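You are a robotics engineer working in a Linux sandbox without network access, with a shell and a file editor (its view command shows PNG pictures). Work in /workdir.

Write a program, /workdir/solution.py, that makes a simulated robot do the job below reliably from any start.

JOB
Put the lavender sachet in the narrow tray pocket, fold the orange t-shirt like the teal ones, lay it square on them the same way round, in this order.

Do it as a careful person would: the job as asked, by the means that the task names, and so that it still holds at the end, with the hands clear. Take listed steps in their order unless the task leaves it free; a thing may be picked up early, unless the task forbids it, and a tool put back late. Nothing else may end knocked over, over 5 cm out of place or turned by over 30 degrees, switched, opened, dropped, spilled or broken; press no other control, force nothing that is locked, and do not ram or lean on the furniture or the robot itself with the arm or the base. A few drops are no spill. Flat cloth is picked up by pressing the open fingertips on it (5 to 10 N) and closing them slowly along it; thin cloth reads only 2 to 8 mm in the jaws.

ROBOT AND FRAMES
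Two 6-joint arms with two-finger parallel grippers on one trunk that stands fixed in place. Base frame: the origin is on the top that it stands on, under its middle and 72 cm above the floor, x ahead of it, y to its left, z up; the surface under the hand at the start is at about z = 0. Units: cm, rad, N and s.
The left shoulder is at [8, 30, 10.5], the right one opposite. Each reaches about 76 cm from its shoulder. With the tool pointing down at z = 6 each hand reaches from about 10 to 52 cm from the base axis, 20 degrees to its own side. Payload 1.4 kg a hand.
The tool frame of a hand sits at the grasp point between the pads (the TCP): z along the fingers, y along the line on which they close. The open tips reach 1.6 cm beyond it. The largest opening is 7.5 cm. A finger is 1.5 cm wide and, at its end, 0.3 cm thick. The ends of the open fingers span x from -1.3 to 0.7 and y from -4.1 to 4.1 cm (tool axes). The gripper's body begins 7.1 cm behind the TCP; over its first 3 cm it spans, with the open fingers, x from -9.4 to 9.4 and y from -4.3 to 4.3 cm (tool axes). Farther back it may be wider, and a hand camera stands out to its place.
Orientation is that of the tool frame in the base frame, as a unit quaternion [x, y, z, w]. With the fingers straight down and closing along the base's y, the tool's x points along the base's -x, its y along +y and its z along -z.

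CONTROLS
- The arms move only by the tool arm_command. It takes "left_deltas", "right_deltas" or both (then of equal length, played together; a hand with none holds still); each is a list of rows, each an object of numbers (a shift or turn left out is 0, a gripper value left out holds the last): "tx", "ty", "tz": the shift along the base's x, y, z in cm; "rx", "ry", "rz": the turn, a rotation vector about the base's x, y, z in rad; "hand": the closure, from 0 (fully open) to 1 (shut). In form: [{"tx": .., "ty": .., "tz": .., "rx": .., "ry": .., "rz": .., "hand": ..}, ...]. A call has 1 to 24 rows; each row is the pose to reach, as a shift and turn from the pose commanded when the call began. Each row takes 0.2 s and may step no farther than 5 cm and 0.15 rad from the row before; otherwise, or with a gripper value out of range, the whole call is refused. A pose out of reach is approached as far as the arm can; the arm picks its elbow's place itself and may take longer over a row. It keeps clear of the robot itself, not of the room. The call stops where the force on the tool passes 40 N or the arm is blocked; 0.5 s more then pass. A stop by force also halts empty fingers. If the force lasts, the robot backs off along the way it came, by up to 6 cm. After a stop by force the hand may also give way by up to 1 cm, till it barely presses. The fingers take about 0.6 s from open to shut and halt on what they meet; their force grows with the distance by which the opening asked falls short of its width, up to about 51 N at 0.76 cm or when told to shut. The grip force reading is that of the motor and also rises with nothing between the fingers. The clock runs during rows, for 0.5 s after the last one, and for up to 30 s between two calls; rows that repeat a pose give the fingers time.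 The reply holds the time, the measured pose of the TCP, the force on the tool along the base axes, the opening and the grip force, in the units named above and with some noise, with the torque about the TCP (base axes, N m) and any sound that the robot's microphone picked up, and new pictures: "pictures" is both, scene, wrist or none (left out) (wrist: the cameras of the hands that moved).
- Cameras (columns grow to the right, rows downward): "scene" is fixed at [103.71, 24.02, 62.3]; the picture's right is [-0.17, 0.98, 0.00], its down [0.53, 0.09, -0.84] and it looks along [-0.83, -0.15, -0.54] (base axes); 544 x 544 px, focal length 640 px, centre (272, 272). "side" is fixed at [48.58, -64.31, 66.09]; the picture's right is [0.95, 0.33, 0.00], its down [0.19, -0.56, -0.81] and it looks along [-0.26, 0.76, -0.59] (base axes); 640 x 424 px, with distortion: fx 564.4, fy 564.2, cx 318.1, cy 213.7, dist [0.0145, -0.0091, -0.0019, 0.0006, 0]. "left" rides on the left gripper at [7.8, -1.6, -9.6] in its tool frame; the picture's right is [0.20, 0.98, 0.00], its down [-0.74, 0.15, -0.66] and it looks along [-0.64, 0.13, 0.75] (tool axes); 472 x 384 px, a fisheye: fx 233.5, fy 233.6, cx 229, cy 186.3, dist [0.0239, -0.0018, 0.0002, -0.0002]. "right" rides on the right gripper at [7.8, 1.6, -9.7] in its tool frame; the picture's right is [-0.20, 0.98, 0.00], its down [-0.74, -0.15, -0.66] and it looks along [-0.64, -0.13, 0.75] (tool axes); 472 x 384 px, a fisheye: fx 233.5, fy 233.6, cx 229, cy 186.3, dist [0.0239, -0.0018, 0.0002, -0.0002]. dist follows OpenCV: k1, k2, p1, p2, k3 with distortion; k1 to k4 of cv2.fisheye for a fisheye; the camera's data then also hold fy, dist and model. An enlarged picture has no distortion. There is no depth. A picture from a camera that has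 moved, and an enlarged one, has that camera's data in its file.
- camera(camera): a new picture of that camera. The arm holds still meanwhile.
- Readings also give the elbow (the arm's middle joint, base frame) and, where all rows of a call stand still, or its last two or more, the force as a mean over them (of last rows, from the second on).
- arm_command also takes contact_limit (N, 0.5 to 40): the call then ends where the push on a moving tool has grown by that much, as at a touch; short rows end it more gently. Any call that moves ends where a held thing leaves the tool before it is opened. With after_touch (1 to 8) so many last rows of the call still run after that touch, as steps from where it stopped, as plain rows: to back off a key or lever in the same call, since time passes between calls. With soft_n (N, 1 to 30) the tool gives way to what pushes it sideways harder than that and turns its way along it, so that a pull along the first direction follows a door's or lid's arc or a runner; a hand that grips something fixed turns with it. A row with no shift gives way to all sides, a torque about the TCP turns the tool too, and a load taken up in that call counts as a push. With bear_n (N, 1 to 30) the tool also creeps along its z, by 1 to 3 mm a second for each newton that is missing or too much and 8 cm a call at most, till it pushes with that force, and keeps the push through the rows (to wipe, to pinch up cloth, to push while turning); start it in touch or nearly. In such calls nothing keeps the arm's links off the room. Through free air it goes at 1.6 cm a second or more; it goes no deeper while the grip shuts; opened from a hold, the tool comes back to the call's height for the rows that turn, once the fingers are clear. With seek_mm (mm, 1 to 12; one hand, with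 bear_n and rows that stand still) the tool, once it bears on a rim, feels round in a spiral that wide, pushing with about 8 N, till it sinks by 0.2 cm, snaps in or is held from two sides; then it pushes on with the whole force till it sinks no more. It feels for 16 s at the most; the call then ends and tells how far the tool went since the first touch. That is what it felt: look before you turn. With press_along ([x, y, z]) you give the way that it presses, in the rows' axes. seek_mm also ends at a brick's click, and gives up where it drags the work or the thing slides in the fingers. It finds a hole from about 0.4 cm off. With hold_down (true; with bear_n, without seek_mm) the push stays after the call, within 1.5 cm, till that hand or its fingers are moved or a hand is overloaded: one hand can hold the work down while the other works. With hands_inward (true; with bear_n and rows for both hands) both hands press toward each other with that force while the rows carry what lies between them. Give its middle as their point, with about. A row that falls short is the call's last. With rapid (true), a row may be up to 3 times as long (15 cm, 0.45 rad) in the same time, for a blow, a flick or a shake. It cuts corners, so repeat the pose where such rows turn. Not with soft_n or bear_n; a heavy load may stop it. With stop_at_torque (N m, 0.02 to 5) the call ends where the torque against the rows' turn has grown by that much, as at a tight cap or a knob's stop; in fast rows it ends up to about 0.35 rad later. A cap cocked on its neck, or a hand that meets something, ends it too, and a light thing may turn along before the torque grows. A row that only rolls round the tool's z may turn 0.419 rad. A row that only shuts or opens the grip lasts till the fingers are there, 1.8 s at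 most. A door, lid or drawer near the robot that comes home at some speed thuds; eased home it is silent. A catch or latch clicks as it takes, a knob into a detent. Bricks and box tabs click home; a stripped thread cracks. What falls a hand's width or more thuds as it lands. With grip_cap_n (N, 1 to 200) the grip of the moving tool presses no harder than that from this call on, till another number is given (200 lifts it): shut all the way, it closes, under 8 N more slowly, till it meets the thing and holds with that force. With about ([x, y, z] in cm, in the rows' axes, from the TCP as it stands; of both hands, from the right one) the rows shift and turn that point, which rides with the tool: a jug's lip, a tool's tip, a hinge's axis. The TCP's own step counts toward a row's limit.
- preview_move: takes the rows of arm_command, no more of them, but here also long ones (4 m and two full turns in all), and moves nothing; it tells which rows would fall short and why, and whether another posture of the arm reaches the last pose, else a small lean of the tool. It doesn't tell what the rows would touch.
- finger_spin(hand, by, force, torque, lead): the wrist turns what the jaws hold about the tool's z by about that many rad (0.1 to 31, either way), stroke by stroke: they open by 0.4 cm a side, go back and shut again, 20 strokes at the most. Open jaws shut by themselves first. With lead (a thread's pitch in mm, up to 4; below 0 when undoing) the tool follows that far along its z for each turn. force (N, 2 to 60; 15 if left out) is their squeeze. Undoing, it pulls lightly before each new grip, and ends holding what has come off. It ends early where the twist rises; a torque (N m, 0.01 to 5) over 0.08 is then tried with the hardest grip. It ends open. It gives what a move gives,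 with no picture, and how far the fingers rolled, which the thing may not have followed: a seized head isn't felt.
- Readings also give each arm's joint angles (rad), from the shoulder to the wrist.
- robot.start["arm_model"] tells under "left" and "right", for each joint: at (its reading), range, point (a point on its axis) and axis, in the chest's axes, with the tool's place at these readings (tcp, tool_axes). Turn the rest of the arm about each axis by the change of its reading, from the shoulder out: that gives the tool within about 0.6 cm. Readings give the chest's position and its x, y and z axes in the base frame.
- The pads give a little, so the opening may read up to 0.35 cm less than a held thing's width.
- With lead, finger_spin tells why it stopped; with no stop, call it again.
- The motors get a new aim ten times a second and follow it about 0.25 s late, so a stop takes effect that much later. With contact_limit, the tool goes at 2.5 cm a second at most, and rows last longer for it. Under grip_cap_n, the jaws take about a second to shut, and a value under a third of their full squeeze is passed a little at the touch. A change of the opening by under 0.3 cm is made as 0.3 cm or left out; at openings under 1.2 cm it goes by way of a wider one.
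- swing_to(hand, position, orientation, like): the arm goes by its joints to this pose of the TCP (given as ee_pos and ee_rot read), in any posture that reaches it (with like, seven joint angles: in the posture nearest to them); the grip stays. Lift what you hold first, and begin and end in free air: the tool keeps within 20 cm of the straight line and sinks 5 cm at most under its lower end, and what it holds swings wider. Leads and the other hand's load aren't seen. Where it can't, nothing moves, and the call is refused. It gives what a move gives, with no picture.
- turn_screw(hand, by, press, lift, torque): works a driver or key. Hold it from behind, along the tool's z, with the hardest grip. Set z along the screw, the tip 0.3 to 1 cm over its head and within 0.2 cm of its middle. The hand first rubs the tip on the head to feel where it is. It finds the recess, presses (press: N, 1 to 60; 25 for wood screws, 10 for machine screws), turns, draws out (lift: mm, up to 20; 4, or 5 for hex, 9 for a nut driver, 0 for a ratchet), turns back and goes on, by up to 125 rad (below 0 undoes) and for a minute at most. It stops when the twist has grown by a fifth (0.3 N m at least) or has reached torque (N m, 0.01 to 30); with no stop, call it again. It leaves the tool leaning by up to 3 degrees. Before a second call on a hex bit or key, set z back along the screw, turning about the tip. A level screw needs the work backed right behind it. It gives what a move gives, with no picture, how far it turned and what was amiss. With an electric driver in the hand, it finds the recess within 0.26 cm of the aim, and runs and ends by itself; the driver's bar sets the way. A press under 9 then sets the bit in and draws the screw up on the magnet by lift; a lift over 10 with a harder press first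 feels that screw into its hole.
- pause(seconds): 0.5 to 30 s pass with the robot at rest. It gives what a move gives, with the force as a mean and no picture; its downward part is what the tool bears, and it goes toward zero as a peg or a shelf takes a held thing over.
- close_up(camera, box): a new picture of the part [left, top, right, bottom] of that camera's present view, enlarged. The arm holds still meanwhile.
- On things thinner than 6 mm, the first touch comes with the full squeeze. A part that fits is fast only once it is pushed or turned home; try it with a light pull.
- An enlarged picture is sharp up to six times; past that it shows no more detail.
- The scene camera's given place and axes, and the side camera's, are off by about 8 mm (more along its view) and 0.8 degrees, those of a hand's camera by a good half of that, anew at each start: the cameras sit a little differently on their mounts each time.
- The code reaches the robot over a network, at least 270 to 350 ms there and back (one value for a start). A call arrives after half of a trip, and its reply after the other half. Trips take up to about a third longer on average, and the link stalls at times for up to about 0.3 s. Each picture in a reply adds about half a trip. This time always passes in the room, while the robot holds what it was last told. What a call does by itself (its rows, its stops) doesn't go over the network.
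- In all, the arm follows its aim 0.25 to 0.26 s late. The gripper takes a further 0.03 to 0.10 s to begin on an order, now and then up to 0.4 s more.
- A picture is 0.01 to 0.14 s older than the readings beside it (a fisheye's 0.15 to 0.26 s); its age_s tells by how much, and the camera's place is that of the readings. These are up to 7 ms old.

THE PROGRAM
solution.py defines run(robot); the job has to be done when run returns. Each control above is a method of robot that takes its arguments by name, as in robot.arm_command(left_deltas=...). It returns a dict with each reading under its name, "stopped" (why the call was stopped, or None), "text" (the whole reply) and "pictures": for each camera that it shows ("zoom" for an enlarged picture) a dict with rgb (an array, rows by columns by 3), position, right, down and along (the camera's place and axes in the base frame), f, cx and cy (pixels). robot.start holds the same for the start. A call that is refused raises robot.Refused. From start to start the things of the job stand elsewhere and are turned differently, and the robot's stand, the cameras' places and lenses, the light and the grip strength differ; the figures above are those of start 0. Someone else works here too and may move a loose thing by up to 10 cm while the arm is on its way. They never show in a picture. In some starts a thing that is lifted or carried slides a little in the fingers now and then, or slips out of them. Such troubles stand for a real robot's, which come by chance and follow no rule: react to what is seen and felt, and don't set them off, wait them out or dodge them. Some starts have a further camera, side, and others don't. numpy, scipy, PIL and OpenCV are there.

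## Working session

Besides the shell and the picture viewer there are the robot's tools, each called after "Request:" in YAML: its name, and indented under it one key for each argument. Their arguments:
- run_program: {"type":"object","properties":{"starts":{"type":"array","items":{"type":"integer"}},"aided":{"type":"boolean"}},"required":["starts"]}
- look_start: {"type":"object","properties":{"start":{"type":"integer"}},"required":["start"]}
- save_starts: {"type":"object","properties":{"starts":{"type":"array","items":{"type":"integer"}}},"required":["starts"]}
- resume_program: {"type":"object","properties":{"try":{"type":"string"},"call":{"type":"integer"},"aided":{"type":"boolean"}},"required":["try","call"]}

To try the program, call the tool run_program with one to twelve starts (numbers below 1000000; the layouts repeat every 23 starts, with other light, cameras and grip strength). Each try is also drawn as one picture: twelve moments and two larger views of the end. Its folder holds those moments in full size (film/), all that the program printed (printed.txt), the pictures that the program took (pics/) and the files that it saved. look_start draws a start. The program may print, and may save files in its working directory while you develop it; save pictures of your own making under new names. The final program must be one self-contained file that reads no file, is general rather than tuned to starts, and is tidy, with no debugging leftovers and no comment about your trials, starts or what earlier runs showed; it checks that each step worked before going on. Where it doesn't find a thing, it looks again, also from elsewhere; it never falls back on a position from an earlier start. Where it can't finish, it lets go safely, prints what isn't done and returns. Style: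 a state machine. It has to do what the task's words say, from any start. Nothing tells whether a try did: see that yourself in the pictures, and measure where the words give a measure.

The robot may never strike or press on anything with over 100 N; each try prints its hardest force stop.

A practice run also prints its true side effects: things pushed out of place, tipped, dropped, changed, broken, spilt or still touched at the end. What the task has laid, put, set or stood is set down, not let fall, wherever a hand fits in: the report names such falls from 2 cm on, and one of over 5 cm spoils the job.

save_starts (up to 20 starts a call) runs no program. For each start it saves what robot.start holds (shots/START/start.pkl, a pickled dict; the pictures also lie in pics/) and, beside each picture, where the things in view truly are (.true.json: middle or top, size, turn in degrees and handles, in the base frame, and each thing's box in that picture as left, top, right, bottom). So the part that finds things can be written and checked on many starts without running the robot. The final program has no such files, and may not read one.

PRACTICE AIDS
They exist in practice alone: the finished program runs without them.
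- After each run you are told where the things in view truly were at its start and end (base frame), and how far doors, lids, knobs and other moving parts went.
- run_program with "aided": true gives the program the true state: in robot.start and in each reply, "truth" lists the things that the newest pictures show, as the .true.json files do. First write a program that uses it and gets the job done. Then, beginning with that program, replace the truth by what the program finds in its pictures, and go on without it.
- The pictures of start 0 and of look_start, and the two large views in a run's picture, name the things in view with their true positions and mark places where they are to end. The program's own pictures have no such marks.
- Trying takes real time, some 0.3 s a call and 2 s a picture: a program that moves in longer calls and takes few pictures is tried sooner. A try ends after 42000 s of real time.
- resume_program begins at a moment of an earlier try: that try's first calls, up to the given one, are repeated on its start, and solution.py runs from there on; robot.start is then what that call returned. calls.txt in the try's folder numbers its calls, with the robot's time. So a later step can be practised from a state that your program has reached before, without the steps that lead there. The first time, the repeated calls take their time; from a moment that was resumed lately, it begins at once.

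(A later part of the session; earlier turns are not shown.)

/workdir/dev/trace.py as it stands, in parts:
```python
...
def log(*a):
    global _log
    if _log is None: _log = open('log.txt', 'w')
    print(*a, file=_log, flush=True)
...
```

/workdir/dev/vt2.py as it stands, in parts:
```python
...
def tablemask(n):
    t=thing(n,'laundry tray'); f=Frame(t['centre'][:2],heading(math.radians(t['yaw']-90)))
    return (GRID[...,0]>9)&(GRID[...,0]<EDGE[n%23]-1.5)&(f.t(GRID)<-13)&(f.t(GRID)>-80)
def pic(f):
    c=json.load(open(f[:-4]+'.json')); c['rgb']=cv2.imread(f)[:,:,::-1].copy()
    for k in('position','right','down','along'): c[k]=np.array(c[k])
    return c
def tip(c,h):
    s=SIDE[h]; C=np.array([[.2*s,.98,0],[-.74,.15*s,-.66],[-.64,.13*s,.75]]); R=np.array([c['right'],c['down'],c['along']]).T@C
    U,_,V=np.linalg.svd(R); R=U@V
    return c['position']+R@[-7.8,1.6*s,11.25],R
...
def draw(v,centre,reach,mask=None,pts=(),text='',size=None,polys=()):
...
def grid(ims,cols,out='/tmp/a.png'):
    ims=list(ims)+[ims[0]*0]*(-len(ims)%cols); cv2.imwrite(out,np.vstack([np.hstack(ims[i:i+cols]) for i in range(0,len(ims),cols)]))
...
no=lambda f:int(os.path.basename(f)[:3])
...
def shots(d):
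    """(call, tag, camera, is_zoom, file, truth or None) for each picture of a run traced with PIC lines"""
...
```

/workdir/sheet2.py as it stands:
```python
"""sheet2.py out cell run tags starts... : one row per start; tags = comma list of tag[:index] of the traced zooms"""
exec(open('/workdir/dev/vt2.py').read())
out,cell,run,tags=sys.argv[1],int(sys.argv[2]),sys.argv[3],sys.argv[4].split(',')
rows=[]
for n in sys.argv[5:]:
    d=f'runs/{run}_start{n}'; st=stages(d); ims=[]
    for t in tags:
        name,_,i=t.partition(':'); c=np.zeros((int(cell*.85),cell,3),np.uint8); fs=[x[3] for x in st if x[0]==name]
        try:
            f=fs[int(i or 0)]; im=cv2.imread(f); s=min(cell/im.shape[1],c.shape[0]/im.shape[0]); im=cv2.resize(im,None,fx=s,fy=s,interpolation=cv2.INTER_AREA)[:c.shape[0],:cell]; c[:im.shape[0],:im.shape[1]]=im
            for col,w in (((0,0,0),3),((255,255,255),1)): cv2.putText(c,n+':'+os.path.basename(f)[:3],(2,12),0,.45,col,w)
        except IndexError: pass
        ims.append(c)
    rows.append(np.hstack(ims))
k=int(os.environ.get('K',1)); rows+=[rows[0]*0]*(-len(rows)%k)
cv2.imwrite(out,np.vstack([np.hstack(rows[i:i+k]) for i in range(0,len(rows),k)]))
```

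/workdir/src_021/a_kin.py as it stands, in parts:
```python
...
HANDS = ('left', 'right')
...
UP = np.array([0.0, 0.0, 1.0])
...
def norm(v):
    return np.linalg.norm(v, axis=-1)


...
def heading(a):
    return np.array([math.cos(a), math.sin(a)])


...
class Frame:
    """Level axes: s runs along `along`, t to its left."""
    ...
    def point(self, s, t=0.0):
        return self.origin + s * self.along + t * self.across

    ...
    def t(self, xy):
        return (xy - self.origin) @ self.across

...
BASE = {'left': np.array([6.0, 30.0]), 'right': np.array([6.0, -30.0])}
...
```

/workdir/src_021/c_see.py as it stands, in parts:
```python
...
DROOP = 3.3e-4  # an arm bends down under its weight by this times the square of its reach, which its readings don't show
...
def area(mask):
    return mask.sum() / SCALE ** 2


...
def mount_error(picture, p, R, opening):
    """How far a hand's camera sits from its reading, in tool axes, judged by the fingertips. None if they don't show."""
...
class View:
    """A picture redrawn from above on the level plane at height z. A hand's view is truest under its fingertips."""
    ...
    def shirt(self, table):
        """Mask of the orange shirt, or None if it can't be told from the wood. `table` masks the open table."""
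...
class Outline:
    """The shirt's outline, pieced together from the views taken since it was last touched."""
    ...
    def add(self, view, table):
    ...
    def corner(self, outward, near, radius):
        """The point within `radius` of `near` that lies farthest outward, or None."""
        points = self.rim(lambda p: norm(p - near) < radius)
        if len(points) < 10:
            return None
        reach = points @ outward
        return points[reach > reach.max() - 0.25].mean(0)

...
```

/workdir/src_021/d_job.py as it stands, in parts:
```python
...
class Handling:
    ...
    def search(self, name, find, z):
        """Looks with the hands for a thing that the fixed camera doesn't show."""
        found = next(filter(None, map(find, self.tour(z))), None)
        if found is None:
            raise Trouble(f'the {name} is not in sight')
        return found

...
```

```bash
cd /workdir; python sheet2.py /tmp/a.png 200 023 fold_sides:-1,swing:0,swing:1,swing:2,swing:3,check_fold 7 2 10 15 19 6 3 111 127; python pk.py 023 7 10 15 19 6 114 111 3 127 | grep -v held | cut -c1-200
```

```text
== 7 VARIANT mode 0 arc 7.5 hold 7 ['extents [-5.2, 17.5, -9.8, 9.7]'] PILE err s -0.4 t 0.4 yaw 0.2 pock
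  table near [[-3.6, 7.6], [-2.1, -10.1]] far [[16.8, 8.9], [17.5, -8.8]] hem [1.7, -0.2] neck [-2.8, -1.7, 0.3] top 4.0 | n2f 20.0 foldyaw 2 axis 5
  end   near [[-8.5, 8.4], [-7.4, -9.1]] far [[11.6, 9.6], [12.1, -8.1]] hem [-2.5, -5.2] neck [-7.5, -0.9, 4.9] top 9.2 | n2f 19.4 foldyaw 2 axis 5
   hands [([4.5, 3.7, 0.6], 'w0.95'), ([4.5, -3.1, 1.2], 'w0.72')]   hands [([-0.5, 4.6, 7.1], 'w0.94'), ([-1.2, -2.7, 7.7], 'w0.68')]
== 10 VARIANT mode 2 arc 7.5 hold 7 ['extents [-2.9, 18.7, -9.9, 8.3]'] PILE err s -0.3 t -0.3 yaw -0.2 po
  table near [[-1.8, 7.4], [-1.2, -9.3]] far [[18.3, 8.1], [18.5, -9.7]] hem [0.3, -0.1] neck [-1.5, 0.2, 0.8] top 3.7 | n2f 19.9 foldyaw 1 axis -3
  end   near [[-9.3, 6.8], [-8.1, -10.2]] far [[10.5, 8.4], [10.6, -9.3]] hem [-6.7, -6.5] neck [-8.7, -0.5, 5.0] top 8.7 | n2f 19.3 foldyaw 0 axis 0
   hands [([4.5, 2.7, 1.0], 'w0.86'), ([4.5, -3.2, 1.3], 'w0.76')]   hands [([-2.1, 3.9, 7.0], 'w0.86'), ([-2.5, -3.6, 7.4], 'w0.73')]
== 15 VARIANT mode 0 arc 10.5 hold 11 ['extents [-0.5, 20.0, -9.8, 10.4]'] PILE err s 0.7 t -0.1 yaw 0.4 pock
  table near [[-0.1, 10.2], [0.5, -9.7]] far [[19.1, 10.2], [19.2, -9.8]] hem [0.9, 3.0] neck [-1.3, 1.1, 0.4] top 3.6 | n2f 20.5 foldyaw 0 axis -2
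  end   near [[-8.3, 11.4], [-9.9, -6.5]] far [[10.0, 11.2], [9.9, -8.7]] hem [-8.3, -5.0] neck [-9.7, 2.1, 4.9] top 9.3 | n2f 19.6 foldyaw -0 axis -2
   hands [([4.9, 3.7, 1.1], 'w0.9'), ([4.7, -3.9, 0.9], 'w0.67')]   hands [([-2.2, 5.5, 7.3], 'w0.85'), ([-4.5, -4.3, 8.3], 'w0.62')]
== 19 VARIANT mode 1 arc 10.5 hold 7 ['extents [-4.2, 18.9, -12.6, 9.5]'] PILE err s -0.7 t -0.3 yaw -0.5 po
  table near [[-4.9, 2.9], [-0.1, -12.1]] far [[18.3, 8.8], [19.2, -10.2]] hem [2.1, 1.6] neck [-2.6, -1.9, 0.2] top 4.0 | n2f 21.3 foldyaw 3 axis 3
  end   near [[-9.9, 6.2], [-7.3, -8.5]] far [[11.4, 10.4], [13.5, -8.5]] hem [-1.0, -2.2] neck [-8.6, 0.7, 4.9] top 10.2 | n2f 21.0 foldyaw 7 axis 1
   hands [([4.8, 3.6, 0.7], 'w0.87'), ([4.7, -4.8, 1.4], 'w0.76')]   hands [([0.8, 7.8, 7.6], 'w0.57'), ([-1.7, -2.0, 7.9], 'w0.71')]
== 6 VARIANT mode 0 arc 7.5 hold 7 ['extents [-3.9, 18.9, -10.0, 8.7]'] PILE err s -0.4 t -0.3 yaw 0.7 poc
  table near [[-0.4, 7.4], [-0.7, -9.8]] far [[18.3, 8.3], [18.3, -10.1]] hem [1.4, 1.2] neck [-2.0, -1.3, 0.6] top 4.5 | n2f 20.3 foldyaw -0 axis 1
  end   near [[-9.9, 6.2], [-8.4, -7.7]] far [[11.6, 9.7], [10.9, -9.0]] hem [-5.2, -4.5] neck [-8.3, 1.0, 4.9] top 9.2 | n2f 19.5 foldyaw -2 axis -2
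   hands [([4.5, 3.6, 0.6], 'w0.87'), ([4.5, -4.4, 0.9], 'w0.84')]   hands [([-1.7, 4.8, 7.1], 'w0.87'), ([-2.4, -4.6, 7.0], 'w0.72')]
== 114 VARIANT mode 1 arc 7.5 hold 11 ['extents [-2.6, 19.0, -10.6, 10.7]'] PILE err s 0.4 t -0.1 yaw 1.0 pock
  table near [[-2.4, 9.5], [-2.7, -8.2]] far [[17.7, 10.1], [16.8, -10.0]] hem [-1.9, 3.1] neck [-0.7, -0.4, 0.7] top 4.1 | n2f 17.9 foldyaw -3 axis 1
  end   near [[-5.4, 11.6], [-7.6, -7.2]] far [[9.5, 10.8], [9.6, -8.9]] hem [-4.3, -4.3] neck [-7.4, 1.0, 4.9] top 9.7 | n2f 17.0 foldyaw 0 axis 0
   hands [([4.7, 3.5, 1.3], 'w1.09'), ([5.1, -4.0, 0.6], 'w0.59')]   hands [([-2.0, 5.0, 7.0], 'w1.05'), ([-2.2, -4.3, 6.9], 'w0.55')]
== 111 VARIANT mode 2 arc 7.5 hold 7 ['extents [-1.2, 20.4, -10.4, 7.8]'] PILE err s -0.5 t -0.6 yaw 0.9 poc
  table near [[-1.0, 5.8], [-1.0, -11.6]] far [[19.0, 7.1], [18.6, -11.3]] hem [-0.5, 0.2] neck [-0.8, -1.9, 0.8] top 4.3 | n2f 19.6 foldyaw -1 axis -1
  end   near [[-8.6, 8.7], [-9.4, -7.6]] far [[9.6, 9.6], [9.8, -9.0]] hem [-8.9, -8.0] neck [-9.4, 0.2, 5.2] top 9.5 | n2f 19.1 foldyaw 1 axis 0
   hands [([4.7, 2.1, 0.7], 'w0.8'), ([4.5, -5.2, 1.3], 'w0.8')]   hands [([-2.3, 5.4, 7.5], 'w0.72'), ([-3.9, -2.4, 8.4], 'w0.76')]
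== 3 VARIANT mode 1 arc 10.5 hold 7 ['extents [-1.9, 19.4, -9.8, 10.5]'] PILE err s 0.0 t 0.4 yaw 0.9 pocke
  table near [[-2.2, 8.5], [-2.0, -11.2]] far [[17.9, 10.1], [18.3, -11.2]] hem [1.8, 0.9] neck [-2.8, -1.5, 0.2] top 3.7 | n2f 20.9 foldyaw 1 axis 3
  end   near [[-9.7, 7.8], [-9.2, -9.3]] far [[9.8, 10.8], [10.7, -10.3]] hem [-5.1, -4.6] neck [-8.7, -0.4, 4.9] top 9.5 | n2f 19.0 foldyaw 3 axis 2
   hands [([4.6, 3.3, 0.8], 'w0.65'), ([4.5, -3.7, 1.2], 'w0.75')]   hands [([-2.5, 5.3, 7.0], 'w0.61'), ([-3.2, -3.6, 7.4], 'w0.71')]
== 127 VARIANT mode 2 arc 10.5 hold 11 ['extents [-3.0, 18.7, -9.2, 9.7]'] PILE err s -0.0 t 0.6 yaw 0.6 pock
  table near [[-2.9, 6.2], [-2.0, -9.6]] far [[17.5, 8.9], [17.5, -9.8]] hem [3.6, -0.9] neck [-2.8, -1.5, 0.2] top 4.1 | n2f 20.3 foldyaw 0 axis 3
  end   near [[-8.2, 7.9], [-9.8, -6.8]] far [[11.0, 9.3], [9.9, -9.5]] hem [-3.8, -6.4] neck [-8.5, 0.8, 4.9] top 9.7 | n2f 18.9 foldyaw -3 axis -3
   hands [([4.7, 2.9, 0.6], 'w0.87'), ([4.8, -3.5, 1.1], 'w0.85')]   hands [([-1.4, 5.4, 7.3], 'w0.85'), ([-2.6, -3.1, 8.1], 'w0.79')]
```

View /tmp/a.png

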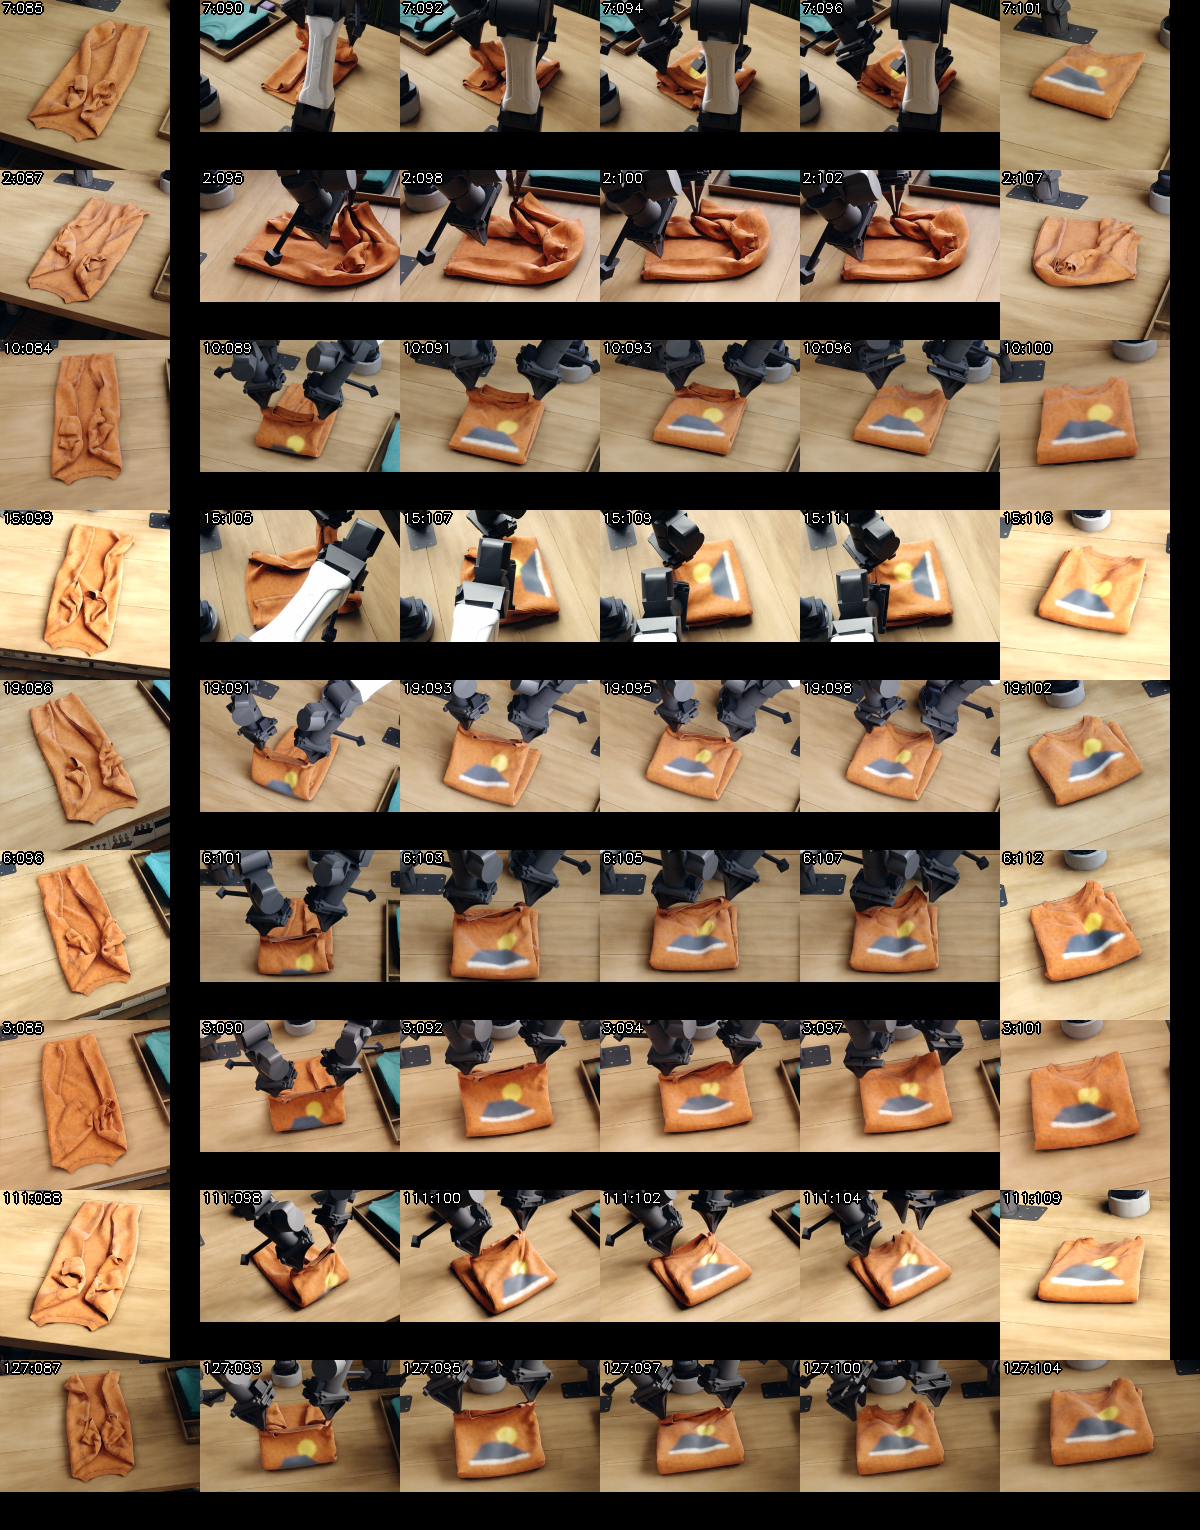

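```bash
cd /workdir; python sheet2.py /tmp/a.png 310 023 spread_by_hem:0,check_flat:0,check_flat:1,check_flat:2,check_flat:3,fold_sides:-1 21;  awk '/STATE spread_by_hem/{f=1} /STATE fold_sides/{f=0} f' runs/023_start21/log.txt | grep -v -E 'TRUTH|PIC|END|VERDICT' | cut -c1-170 | head -30; for n in 19 111 127; do echo "=== $n"; awk '/STATE stack/{f=1} f' runs/023_start$n/log.txt | grep -v -E 'TRUTH|PIC|END|VERDICT|PILE|extents' | cut -c1-170 | tail -n +4; done
```

```text
STATE spread_by_hem frame None
[88.9 real 11] n7 gap31.6 l cmd[26.0, 9.7, 19.0] at[26.5, 9.6, 18.9] Fz4.1 w2.79 r cmd[26.0, -42.3, 19.0] at[26.5, -42.4, 19.0] Fz4.2 w2.79 
[92.9 real 8] n8 gap13.6 l cmd[27.8, -1.2, 4.8] at[28.1, -1.2, 5.5] Fz2.6 w4.09 r cmd[25.5, -28.3, 4.8] at[25.6, -28.5, 5.2] Fz1.7 w4.09 right/left
  GRIP left [27.2, -0.2] moved [0.6, -0.2] corner1 scene_err [-0.7, -0.3] wrist_err [-0.1, -0.6] yaw 22 z [-0.0, -0.0, -1.0]
  GRIP right [25.3, -29.1] moved [1.2, 0.2] corner0 scene_err [-1.2, -1.5] wrist_err [0.0, -1.3] yaw -31 z [-0.0, 0.0, -1.0]
[97.4 real 66] n13 gap13.2 l cmd[28.4, -1.4, -0.9] at[28.8, -2.3, 0.5] Fz4.9 w0.33 r cmd[26.7, -28.1, -0.9] at[27.4, -27.5, 0.1] Fz8.8 w0.26 
[103.1 real 115] n23 gap13.2 l cmd[64.3, -3.1, 41.5] at[63.8, -3.2, 41.6] Fz-2.7 w0.33 r cmd[64.3, -29.6, 41.5] at[64.1, -29.2, 41.3] Fz-6.4 w0.24 
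[108.3 real 110] n22 gap13.7 l cmd[18.0, -3.1, 1.4] at[18.3, -3.4, 1.3] Fz0.0 w0.33 r cmd[18.0, -29.6, 1.4] at[18.2, -29.3, 1.5] Fz1.3 w0.23 
[111.9 real 62] n9 gap14.1 l cmd[18.0, -3.1, 8.4] at[18.0, -2.7, 7.7] Fz-3.5 w2.76 r cmd[19.4, -29.5, 8.4] at[19.2, -29.6, 8.0] Fz-3.1 w2.77 
STATE check_flat frame None
[113.8 real 5] n5 gap19.3 l cmd[26.0, 9.7, 19.0] at[26.1, 9.7, 18.4] Fz0.6 w2.76 r cmd[26.0, -42.3, 19.0] at[25.9, -42.3, 18.9] Fz-3.8 w2.77 
[118.3 real 8] n11 gap24.1 r cmd[58.3, -18.0, 7.0] at[58.3, -18.4, 7.5] Fz-4.0 w7.5 right
  collar [[30.7, 6.3], [30.8, -2.8]]
  MEASURE hem [15.4, -16.5] dir 0.3 flat False area 1409 neck s,t [42.7, 0.1]
STATE spread_by_hem frame [15.4, -16.5, 0.3]
[121.2 real 6] n9 gap24.1 l cmd[26.0, 9.7, 19.0] at[26.1, 9.7, 18.5] Fz-2.2 w2.76 r cmd[26.0, -42.3, 19.0] at[26.4, -42.3, 18.9] Fz4.3 w7.5 
[125.6 real 9] n11 gap12.1 l cmd[18.7, -3.7, 4.8] at[19.0, -3.6, 5.3] Fz1.8 w3.96 r cmd[16.7, -29.3, 4.8] at[16.8, -29.3, 5.1] Fz3.2 w3.98 right/left
  GRIP left [16.8, -2.3] moved [0.7, 0.1] corner1 scene_err [-1.7, -0.4] wrist_err [-1.0, -0.3] yaw 23 z [-0.0, -0.0, -1.0]
  GRIP right [15.7, -30.4] moved [1.1, 0.2] corner0 scene_err [-1.7, -0.4] wrist_err [-0.6, -0.3] yaw -1 z [-0.56, -0.03, -0.83]
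[130.6 real 165] n13 gap12.9 l cmd[19.3, -3.6, -0.9] at[19.5, -4.8, 0.6] Fz7.3 w0.38 r cmd[17.8, -29.2, -0.9] at[16.7, -28.5, 1.1] Fz7.9 w0.3 
[136.6 real 215] n24 gap12.9 l cmd[64.3, -3.1, 40.2] at[63.4, -3.8, 41.1] Fz4.4 w0.36 r cmd[64.3, -29.6, 40.2] at[63.9, -28.6, 40.0] Fz-7.4 w0.3 
[141.8 real 127] n21 gap13.8 l cmd[19.3, -3.1, 1.4] at[20.2, -5.2, 1.6] Fz0.7 w0.36 r cmd[19.3, -29.6, 1.4] at[19.0, -28.6, 1.6] Fz0.4 w0.3 
[149.3 real 118] n7 gap13.8 l cmd[19.3, -3.1, 8.4] at[19.1, -2.9, 7.7] Fz-3.3 w2.83 r cmd[19.4, -29.6, 8.4] at[19.2, -29.3, 8.0] Fz-3.4 w2.81 
STATE check_flat frame [15.4, -16.5, 0.3]
[151.0 real 4] n4 gap20.7 l cmd[26.0, 9.7, 19.0] at[25.9, 9.7, 18.4] Fz-5.1 w2.83 r cmd[26.0, -42.3, 19.0] at[25.9, -42.1, 18.9] Fz-3.9 w2.81 
[155.4 real 8] n11 gap23.7 r cmd[57.4, -17.8, 7.0] at[57.4, -18.0, 7.4] Fz-1.7 w7.5 right
  collar [[29.7, 2.4], [27.6, -6.5]]
  MEASURE hem [17.0, -15.6] dir -6.0 flat False area 1217 neck s,t [39.2, -0.8]
STATE spread_by_hem frame [17.0, -15.6, -6.0]
[158.3 real 7] n9 gap23.7 l cmd[26.0, 9.7, 19.0] at[26.0, 9.7, 18.5] Fz-2.8 w2.83 r cmd[26.0, -42.3, 19.0] at[26.4, -42.4, 18.8] Fz2.0 w7.5 
=== 19
  GRIP left [18.9, 9.6] moved [-0.0, 0.1]  yaw 3 z [0.01, -0.2, -0.98]
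  GRIP right [20.1, -11.0] moved [-0.1, 1.7]  yaw 3 z [-0.01, 0.2, -0.98]
[216.8 real 122] n16 gap4.9 l cmd[19.2, 4.3, -0.2] at[19.5, 3.6, 0.7] Fz4.8 w0.87 r cmd[19.8, -5.7, -0.2] at[19.9, -4.8, 1.4] Fz11.1 w0.76 
[218.9 real 84] n6 gap5.5 l cmd[23.5, 4.9, 9.4] at[23.3, 5.1, 9.0] Fz-2.8 w0.57 r cmd[24.1, -5.7, 9.4] at[23.8, -5.8, 9.1] Fz-2.1 w0.76 
[224.6 real 194] n24 gap6.2 l cmd[37.9, 46.4, 19.2] at[37.7, 46.2, 19.3] Fz-2.1 w0.57 r cmd[37.8, 35.8, 19.2] at[37.7, 35.5, 19.6] Fz-1.7 w0.74 
[226.7 real 64] n6 gap7.1 l cmd[30.4, 46.0, 9.0] at[30.7, 45.9, 9.4] Fz0.6 w0.57 r cmd[30.2, 35.4, 9.0] at[30.5, 35.3, 8.6] Fz-2.3 w0.74 
  FOLD [3.4, 16.1] expected 2.3
[228.7 real 57] n3 gap3.0 l cmd[30.5, 45.8, 8.4] at[30.4, 45.8, 8.5] Fz2.1 w0.57 r cmd[27.8, 35.5, 8.4] at[28.2, 35.6, 8.1] Fz-0.8 w0.71 
  FOLD [2.3, 14.5] expected 1.1
[230.8 real 65] n3 gap2.3 l cmd[29.3, 45.8, 7.0] at[29.6, 45.7, 7.6] Fz3.0 w0.57 r cmd[26.6, 35.5, 7.0] at[27.7, 35.8, 7.9] Fz2.3 w0.71 
[233.7 real 78] n10 gap2.5 l cmd[28.9, 53.3, 15.0] at[29.2, 53.3, 14.4] Fz-2.1 w2.97 r cmd[26.9, 27.9, 15.0] at[26.6, 27.9, 13.8] Fz-3.3 w2.97 
STATE check_stack frame [14.9, -0.3, 3.2]
[236.7 real 12] n11 gap11.7 l cmd[26.0, 29.0, 19.0] at[26.0, 29.0, 18.7] Fz-5.3 w2.97 r cmd[26.0, -23.0, 19.0] at[26.1, -22.6, 19.0] Fz1.6 w2.97 
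  FOLD [0.6, 13.7] expected -0.5
[241.1 real 7] n12 gap42.4 l cmd[31.5, 40.4, 15.0] at[31.1, 40.0, 14.9] Fz-2.5 w7.47 left
[244.2 real 6] n10 gap41.8 l cmd[26.0, 29.0, 19.0] at[26.5, 29.0, 19.1] Fz0.1 w7.47 r cmd[26.0, -23.0, 19.0] at[26.1, -22.6, 18.9] Fz2.5 w2.97 
TEAL moved [-1.4, -2.8, 0.0] 1.0
=== 111
  GRIP left [22.0, 9.6] moved [0.0, -0.1]  yaw 8 z [0.03, -0.2, -0.98]
  GRIP right [24.5, -7.7] moved [-0.0, 0.1]  yaw 8 z [-0.03, 0.2, -0.98]
[240.7 real 87] n16 gap3.6 l cmd[22.7, 5.2, -0.2] at[23.0, 4.4, 0.7] Fz5.9 w0.8 r cmd[23.8, -3.3, -0.2] at[23.8, -2.8, 1.3] Fz9.3 w0.8 
[242.8 real 75] n6 gap4.0 l cmd[27.3, 6.1, 10.3] at[27.3, 6.1, 10.1] Fz-2.1 w0.76 r cmd[28.6, -2.9, 10.3] at[28.3, -3.0, 10.3] Fz-3.1 w0.8 
[248.6 real 166] n24 gap4.8 l cmd[36.3, 45.5, 16.3] at[36.2, 45.0, 16.8] Fz1.8 w0.76 r cmd[36.4, 36.3, 16.3] at[36.0, 36.4, 17.0] Fz-1.5 w0.76 
[250.4 real 40] n5 gap5.7 l cmd[28.3, 44.9, 9.0] at[28.6, 44.5, 9.6] Fz0.7 w0.72 r cmd[28.3, 35.8, 9.0] at[28.5, 36.3, 10.0] Fz0.4 w0.76 
  FOLD [-0.2, 7.1] expected 1.6
[252.3 real 36] n3 gap3.2 l cmd[27.8, 44.8, 8.4] at[27.9, 44.5, 8.7] Fz0.4 w0.72 r cmd[26.5, 35.8, 8.4] at[27.0, 36.3, 8.8] Fz-0.8 w0.76 
  FOLD [-1.0, 1.8] expected 0.4
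[254.1 real 41] n3 gap1.7 l cmd[26.8, 44.7, 7.0] at[27.1, 44.4, 7.5] Fz3.0 w0.72 r cmd[25.0, 35.7, 7.0] at[26.2, 36.5, 8.4] Fz1.4 w0.76 
[256.9 real 50] n10 gap2.0 l cmd[26.3, 51.5, 15.0] at[26.4, 51.6, 14.4] Fz-0.9 w3.04 r cmd[25.5, 28.9, 15.0] at[25.3, 29.0, 13.5] Fz-3.5 w2.96 
STATE check_stack frame [18.6, 1.7, 8.0]
[260.2 real 6] n12 gap10.5 l cmd[26.0, 29.0, 19.0] at[26.1, 28.9, 18.7] Fz-3.7 w3.04 r cmd[26.0, -23.0, 19.0] at[26.2, -22.7, 19.1] Fz2.0 w2.96 
  FOLD [-2.0, 4.5] expected -0.5
[264.1 real 7] n11 gap42.4 l cmd[31.7, 40.2, 15.0] at[31.4, 39.8, 14.9] Fz-2.2 w7.52 left
[266.9 real 5] n9 gap41.8 l cmd[26.0, 29.0, 19.0] at[26.3, 29.0, 19.1] Fz1.7 w7.52 r cmd[26.0, -23.0, 19.0] at[26.2, -22.8, 19.1] Fz2.7 w2.96 
TEAL moved [-0.8, -1.5, 0.0] 2.0
=== 127
  GRIP left [19.6, 11.4] moved [0.0, -0.8]  yaw 2 z [0.01, -0.2, -0.98]
  GRIP right [20.3, -6.4] moved [0.0, -0.0]  yaw 2 z [-0.01, 0.2, -0.98]
[208.8 real 163] n16 gap2.3 l cmd[19.8, 6.5, -0.2] at[20.0, 5.8, 0.6] Fz5.2 w0.87 r cmd[20.1, -1.5, -0.2] at[20.3, -0.6, 1.1] Fz6.9 w0.85 
[210.8 real 120] n6 gap3.5 l cmd[24.0, 6.9, 9.2] at[23.9, 7.2, 8.9] Fz-2.7 w0.85 r cmd[24.3, -1.7, 9.2] at[24.1, -1.8, 9.0] Fz-2.7 w0.85 
[216.5 real 220] n24 gap4.2 l cmd[35.5, 46.0, 17.0] at[35.5, 45.8, 17.6] Fz-0.1 w0.85 r cmd[35.1, 37.4, 17.0] at[35.1, 37.3, 18.3] Fz0.0 w0.81 
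[218.4 real 59] n5 gap4.7 l cmd[28.7, 45.9, 9.0] at[29.0, 45.8, 9.5] Fz2.3 w0.85 r cmd[28.3, 37.4, 9.0] at[28.6, 37.3, 9.3] Fz0.8 w0.81 
  FOLD [3.0, 5.2] expected 1.6
[220.5 real 66] n3 gap2.6 l cmd[28.0, 45.9, 8.4] at[28.1, 45.9, 8.4] Fz0.4 w0.85 r cmd[26.6, 37.4, 8.4] at[26.9, 37.5, 9.0] Fz-1.4 w0.79 
  FOLD [2.2, -0.3] expected 0.4
[222.5 real 68] n3 gap1.9 l cmd[26.9, 45.8, 7.0] at[27.3, 46.0, 7.3] Fz1.2 w0.85 r cmd[25.3, 37.4, 7.0] at[26.1, 37.5, 8.1] Fz2.0 w0.79 
[225.5 real 79] n10 gap2.0 l cmd[26.9, 53.1, 15.0] at[26.8, 52.8, 14.3] Fz-3.1 w3.03 r cmd[25.4, 30.2, 15.0] at[25.4, 30.4, 13.4] Fz-3.8 w2.98 
STATE check_stack frame [15.4, 2.7, 2.2]
[228.7 real 6] n12 gap10.4 l cmd[26.0, 29.0, 19.0] at[25.9, 29.1, 18.6] Fz-1.9 w3.03 r cmd[26.0, -23.0, 19.0] at[26.3, -22.8, 19.3] Fz0.0 w2.98 
  FOLD [2.1, -1.5] expected -0.5
[233.1 real 7] n12 gap42.5 l cmd[30.1, 41.3, 15.0] at[29.9, 41.0, 14.9] Fz0.0 w7.5 left
[236.1 real 5] n10 gap41.8 l cmd[26.0, 29.0, 19.0] at[25.8, 29.0, 19.0] Fz0.5 w7.5 r cmd[26.0, -23.0, 19.0] at[26.3, -22.9, 19.2] Fz2.7 w2.98 
TEAL moved [0.0, 0.0, 0.0] 0.0
```

View /tmp/a.png

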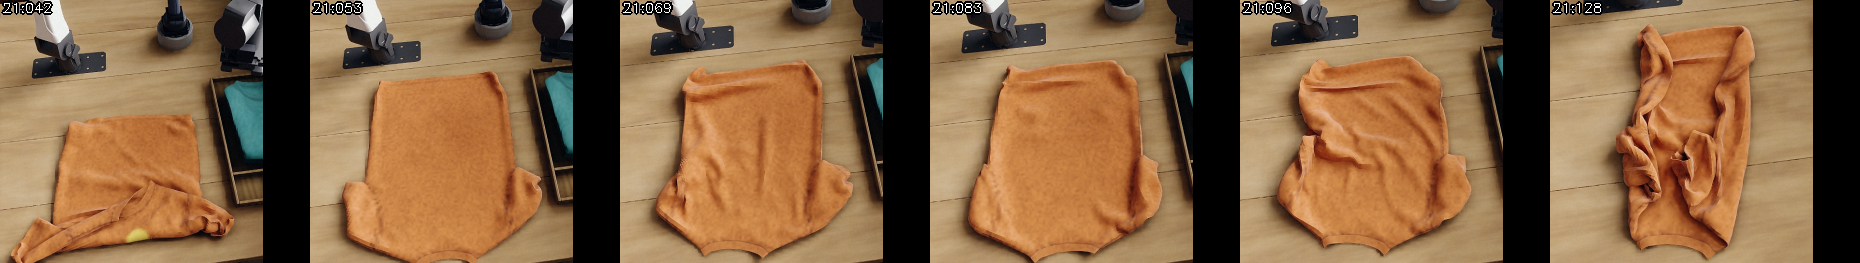

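```bash
cd /workdir; cat > /tmp/f1.py <<'E'
exec(open('/workdir/dev/vt2.py').read())
ims=[]
for n in (21,147,2,114):
    d=f'runs/023_start{n}'; S=shots(d); tb=tablemask(n)
    x=[s for s in S if s[1]=='check_flat'][:2]
    for s in x:
        v=View(pic(s[4]),0.3); m=v.shirt(tb); t=x[1][5]
        ims.append(draw(v,[37,-16],27,m,[(p,(0,0,255)) for p in t['own_corners']+[t['neck']]],f'{n} {no(s[4])} a{area(m):.0f}',400))
grid(ims,4)
E
python /tmp/f1.py; grep -h MEASURE runs/023_start*/log.txt
```

```text
  MEASURE hem [14.6, -9.3] dir -0.0 flat True area 1407 neck s,t [42.4, 0.1]
  MEASURE hem [15.4, 2.4] dir 3.6 flat True area 1299 neck s,t [41.3, -1.2]
  MEASURE hem [15.5, -13.4] dir -0.1 flat True area 1450 neck s,t [42.2, 0.0]
  MEASURE hem [14.6, 2.9] dir 2.0 flat True area 1395 neck s,t [41.9, -0.0]
  MEASURE hem [15.8, -14.2] dir 0.8 flat True area 1424 neck s,t [42.3, -0.6]
  MEASURE hem [12.7, 3.8] dir -1.9 flat True area 1322 neck s,t [41.5, 0.2]
  MEASURE hem [14.7, 1.7] dir 2.2 flat True area 1482 neck s,t [42.9, -0.2]
  MEASURE hem [15.6, -14.2] dir 2.1 flat True area 1441 neck s,t [42.6, 0.1]
  MEASURE hem [15.4, -16.5] dir 0.3 flat False area 1409 neck s,t [42.7, 0.1]
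  MEASURE hem [17.0, -15.6] dir -6.0 flat False area 1217 neck s,t [39.2, -0.8]
  MEASURE hem [16.4, -16.0] dir -1.5 flat False area 1265 neck s,t [40.4, -0.4]
  MEASURE hem [16.6, -16.1] dir -8.5 flat True area 1159 neck s,t [38.7, 0.4]
  MEASURE hem [15.4, -2.6] dir -0.5 flat True area 1350 neck s,t [41.6, -0.3]
  MEASURE hem [14.0, -4.7] dir 1.3 flat True area 1376 neck s,t [42.7, -0.5]
  MEASURE hem [14.5, -13.0] dir 1.5 flat True area 1406 neck s,t [42.6, -1.0]
```

View /tmp/a.png

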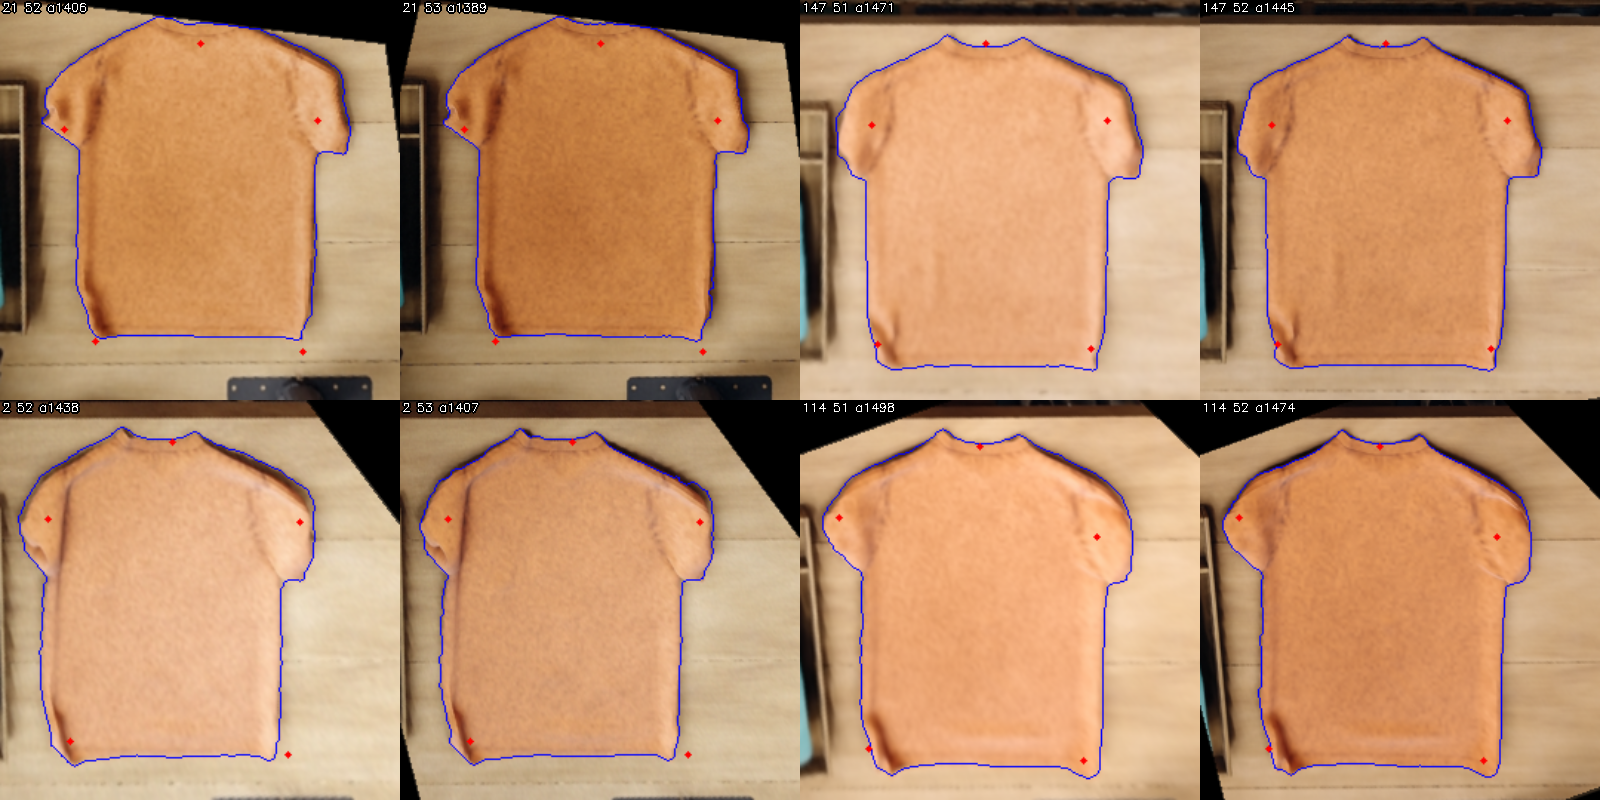

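```bash
cd /workdir; cat > /tmp/f2.py <<'E'
exec(open('/workdir/dev/vt2.py').read())
ims=[]
def hv(n,s,z,d):
    f=s[4]; h=s[2]; c=pic(f); c0=pic(f'{d}/pics/000_{h}.png'); p,R=tip(c,h); e=mount_error(c,p,R,3.8); e=mount_error(c0,*tip(c0,h),7.5) if e is None else e
    c['position']=c['position']+R@e-DROOP*norm(p[:2]-BASE[h])**2*UP; return View(c,z,p),p,R
for n in map(int,sys.argv[1:]):
    d=f'runs/023_start{n}'; S=shots(d); tb=tablemask(n); L=open(d+'/log.txt').read().splitlines()
    i=[k for k,l in enumerate(L) if l.startswith('STATE fold_in_half')][0]
    G={h:eval(re.search(r'\[.*?\]',[l for l in L[i:] if l.startswith('  GRIP '+h)][0])[0]) for h in HANDS}
    z=[s for s in S if s[1]=='fold_sides' and s[5]][-1]; t=z[5]; c=np.mean(list(G.values()),0)
    pts=[(p,(0,0,255)) for p in t['corners']+[t['neck']]]+[(g,(0,255,0)) for g in G.values()]
    v=View(pic(z[4]),0.3); ims.append(draw(v,c,14,v.shirt(tb),pts,f'{n} scene',300))
    for h in HANDS:
        s=[s for s in S if s[1]=='fold_in_half' and s[2]==h and not s[3]]; s=[x for x in s if x[0]==min(y[0] for y in S if y[1]=='fold_in_half' and y[2]=='left' and not y[3] and any(w[0]==y[0] and w[2]=='right' for w in S))][0]
        v,p,R=hv(n,s,0.2,d); ims.append(draw(v,c,14,v.shirt(tb),pts+[(p+k*1.9*R[:,1],(255,0,255)) for k in(-1,1)],f'{n} {h}',300))
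grid(ims,6)
E
python /tmp/f2.py 147 2 111 114 7 10 19 3
```

```text
(no output)
```

View /tmp/a.png

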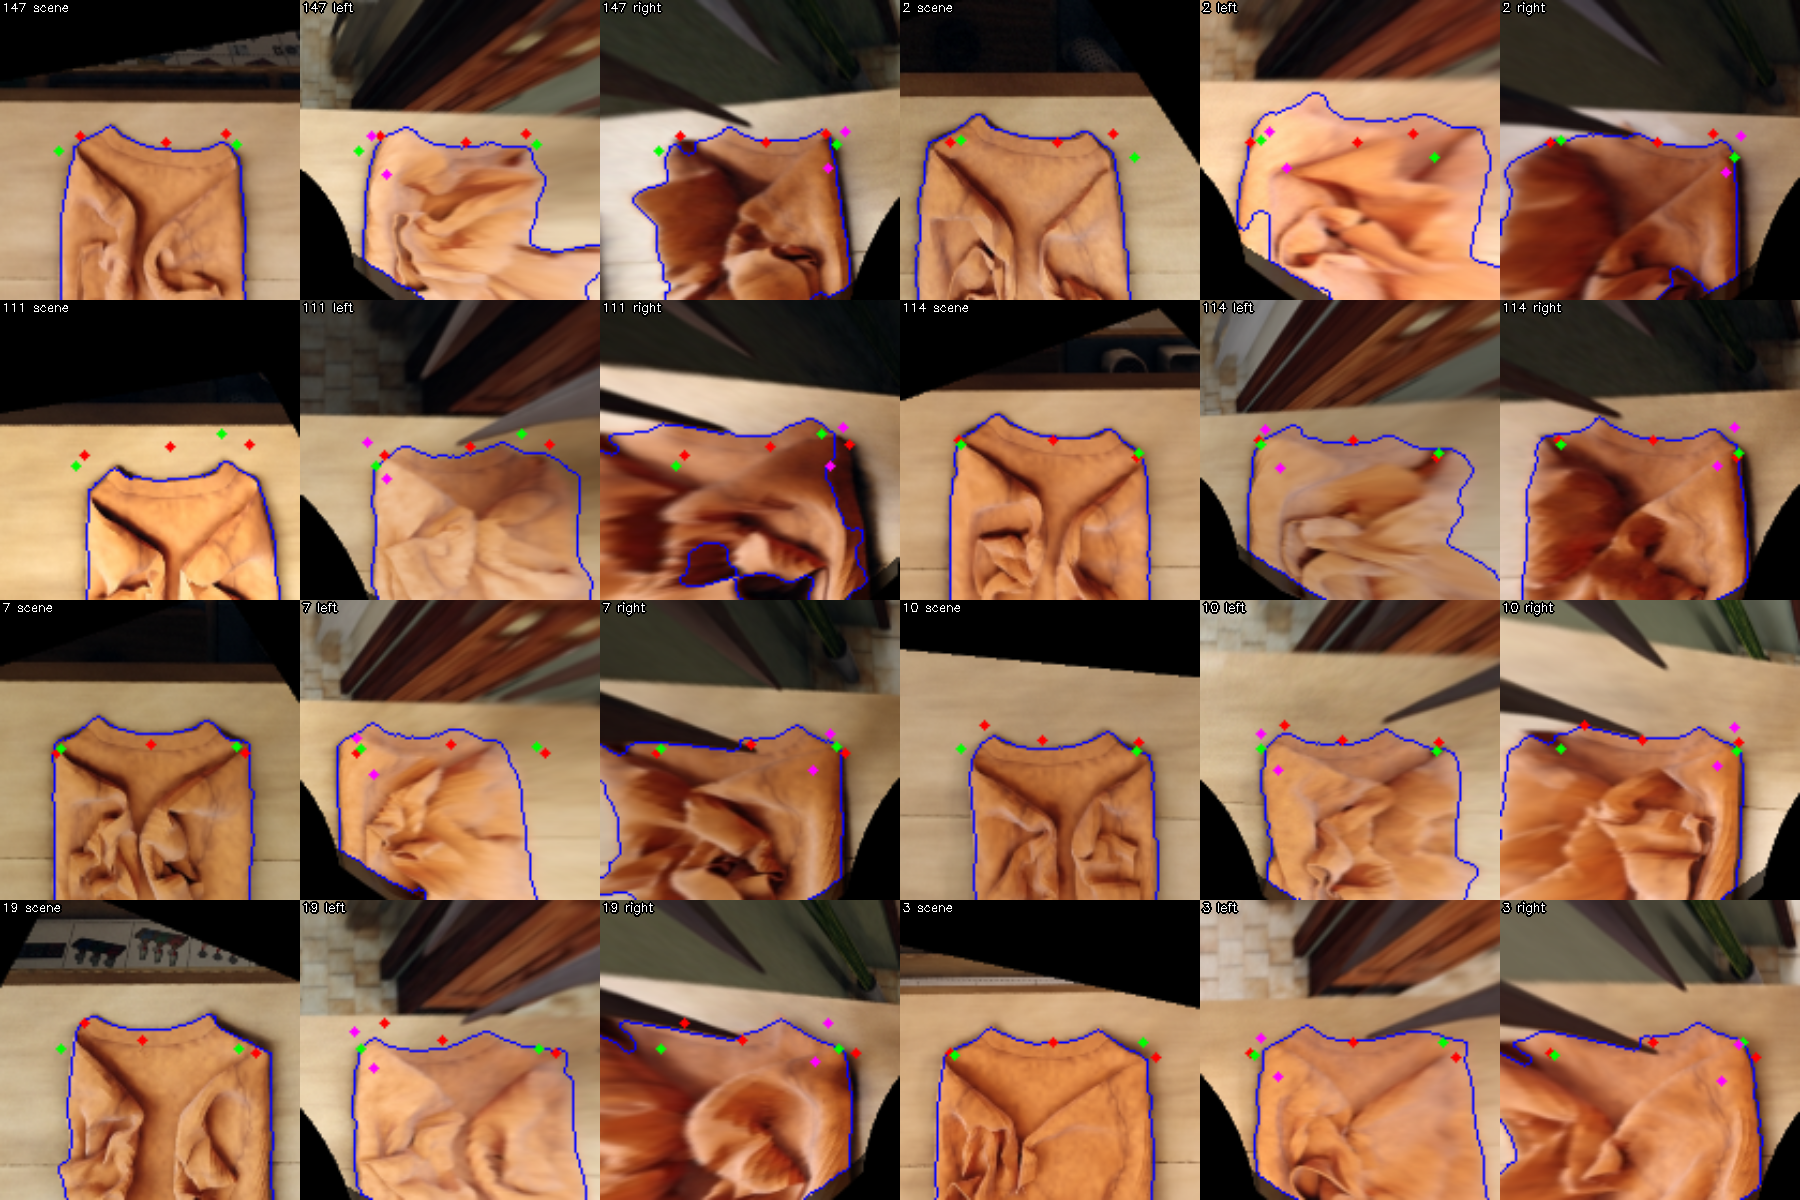

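```bash
cd /workdir; cat > /tmp/f3.py <<'E'
exec(open('/workdir/dev/vt2.py').read())
def hv(f,h,z,d,op=3.8):
    c=pic(f); c0=pic(f'{d}/pics/000_{h}.png'); p,R=tip(c,h); es=[e for e in (mount_error(c,p,R,op),mount_error(c0,*tip(c0,h),7.5)) if e is not None]
    c['position']=c['position']+R@np.mean(es,0)-DROOP*norm(p[:2]-BASE[h])**2*UP; return View(c,z,p),p,R
rows=[]
for n in [7,2,10,15,19,6,114,111,147,3,127]:
    d=f'runs/023_start{n}'; S=shots(d); tb=tablemask(n); L=open(d+'/log.txt').read().splitlines()
    i=[k for k,l in enumerate(L) if l.startswith('STATE fold_in_half')][0]; fr=eval(L[i].split('frame')[1]); F=Frame(fr[:2],heading(math.radians(fr[2])))
    col=eval([l for l in L[i:] if l.startswith('  collar')][0].split('collar')[1]); hem=eval([l for l in L[i:] if l.startswith('  HEM')][0].split('HEM')[1])
    t=[s for s in S if s[1]=='fold_sides' and s[5]][-1][5]; N=Frame(t['neck'][:2],F.along); st=lambda p:[N.s(p),N.t(p)]
    row=[st(F.point(*c)) for c in col]
    call=min(y[0] for y in S if y[1]=='fold_in_half' and y[2]=='left' and not y[3] and any(w[0]==y[0] and w[2]=='right' for w in S))
    for h in HANDS:
        s=[x for x in S if x[0]==call and x[2]==h][0]; v,p,R=hv(s[4],h,0.3,d,3.7); o=Outline(); o.add(v,tb)
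        q=o.corner(F.along,F.point(*col[h=='right']),4.0); row.append(st(q) if q is not None else [np.nan]*2)
    hm=np.mean([p[:2] for p in t['own_corners'][:2]],0); cs=np.array(t['corners'])[:,:2]; near=cs[np.argsort(F.s(cs))[:2]].mean(0)
    row.append([hem[0]-F.s(near),hem[1]-F.t(near)])
    rows.append(row); print(n,np.round(row,1).tolist(), 'top corners',np.round(sorted([st(c) for c in cs[np.argsort(F.s(cs))[2:]]],key=lambda v:-v[1]),1).tolist())
print('scene L, scene R, wrist L, wrist R, hem'); print(np.round(np.nanmean(rows,0),2).tolist()); print(np.round(np.nanstd(rows,0),2).tolist())
E
python /tmp/f3.py
```

```text
7 [[2.1, 6.0], [1.9, -3.9], [1.0, 7.8], [1.7, -4.1], [0.4, 0.3]] top corners [[-0.5, 8.8], [-1.0, -8.7]]
2 [[2.5, 5.3], [1.0, -5.0], [3.1, 4.3], [-0.9, -6.3], [-0.6, -1.2]] top corners [[0.2, 9.8], [0.4, -5.3]]
10 [[1.3, 5.2], [2.1, -5.2], [0.4, 6.0], [1.0, -5.2], [0.6, -0.1]] top corners [[1.3, 5.5], [-0.3, -8.9]]
15 [[1.1, 4.9], [1.0, -5.4], [0.5, 4.3], [0.8, -5.5], [-0.7, -0.2]] top corners [[-0.8, 9.0], [-0.5, -8.0]]
19 [[2.2, 5.2], [2.0, -5.2], [0.2, 6.6], [1.8, -3.5], [-0.4, 0.2]] top corners [[1.7, 5.3], [-1.8, -10.4]]
6 [[1.3, 5.7], [1.1, -4.6], [0.1, 6.6], [0.4, -5.5], [0.3, 0.6]] top corners [[0.2, 6.9], [-1.1, -8.8]]
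114 [[2.9, 5.4], [1.6, -4.9], [1.2, 5.8], [0.4, -5.7], [1.1, 0.6]] top corners [[0.2, 8.8], [-1.5, -7.8]]
111 [[1.9, 6.4], [2.1, -3.7], [0.2, 6.1], [2.1, -3.5], [0.8, 1.1]] top corners [[-0.3, 7.8], [-0.4, -7.5]]
147 [[2.4, 5.8], [0.9, -4.4], [1.1, 6.7], [0.5, -5.5], [0.9, 1.4]] top corners [[0.8, 8.1], [0.7, -5.5]]
3 [[1.5, 5.3], [1.1, -4.8], [1.2, 4.8], [1.9, -4.0], [1.1, 1.0]] top corners [[-1.0, 9.6], [-1.2, -9.5]]
127 [[1.7, 5.3], [1.5, -4.8], [1.2, 5.5], [0.7, -5.1], [0.4, -0.3]] top corners [[-0.6, 7.8], [-0.8, -8.6]]
scene L, scene R, wrist L, wrist R, hem
[[1.89, 5.51], [1.48, -4.71], [0.93, 5.86], [0.94, -4.9], [0.35, 0.31]]
[[0.55, 0.39], [0.45, 0.49], [0.81, 1.03], [0.83, 0.91], [0.62, 0.72]]
```

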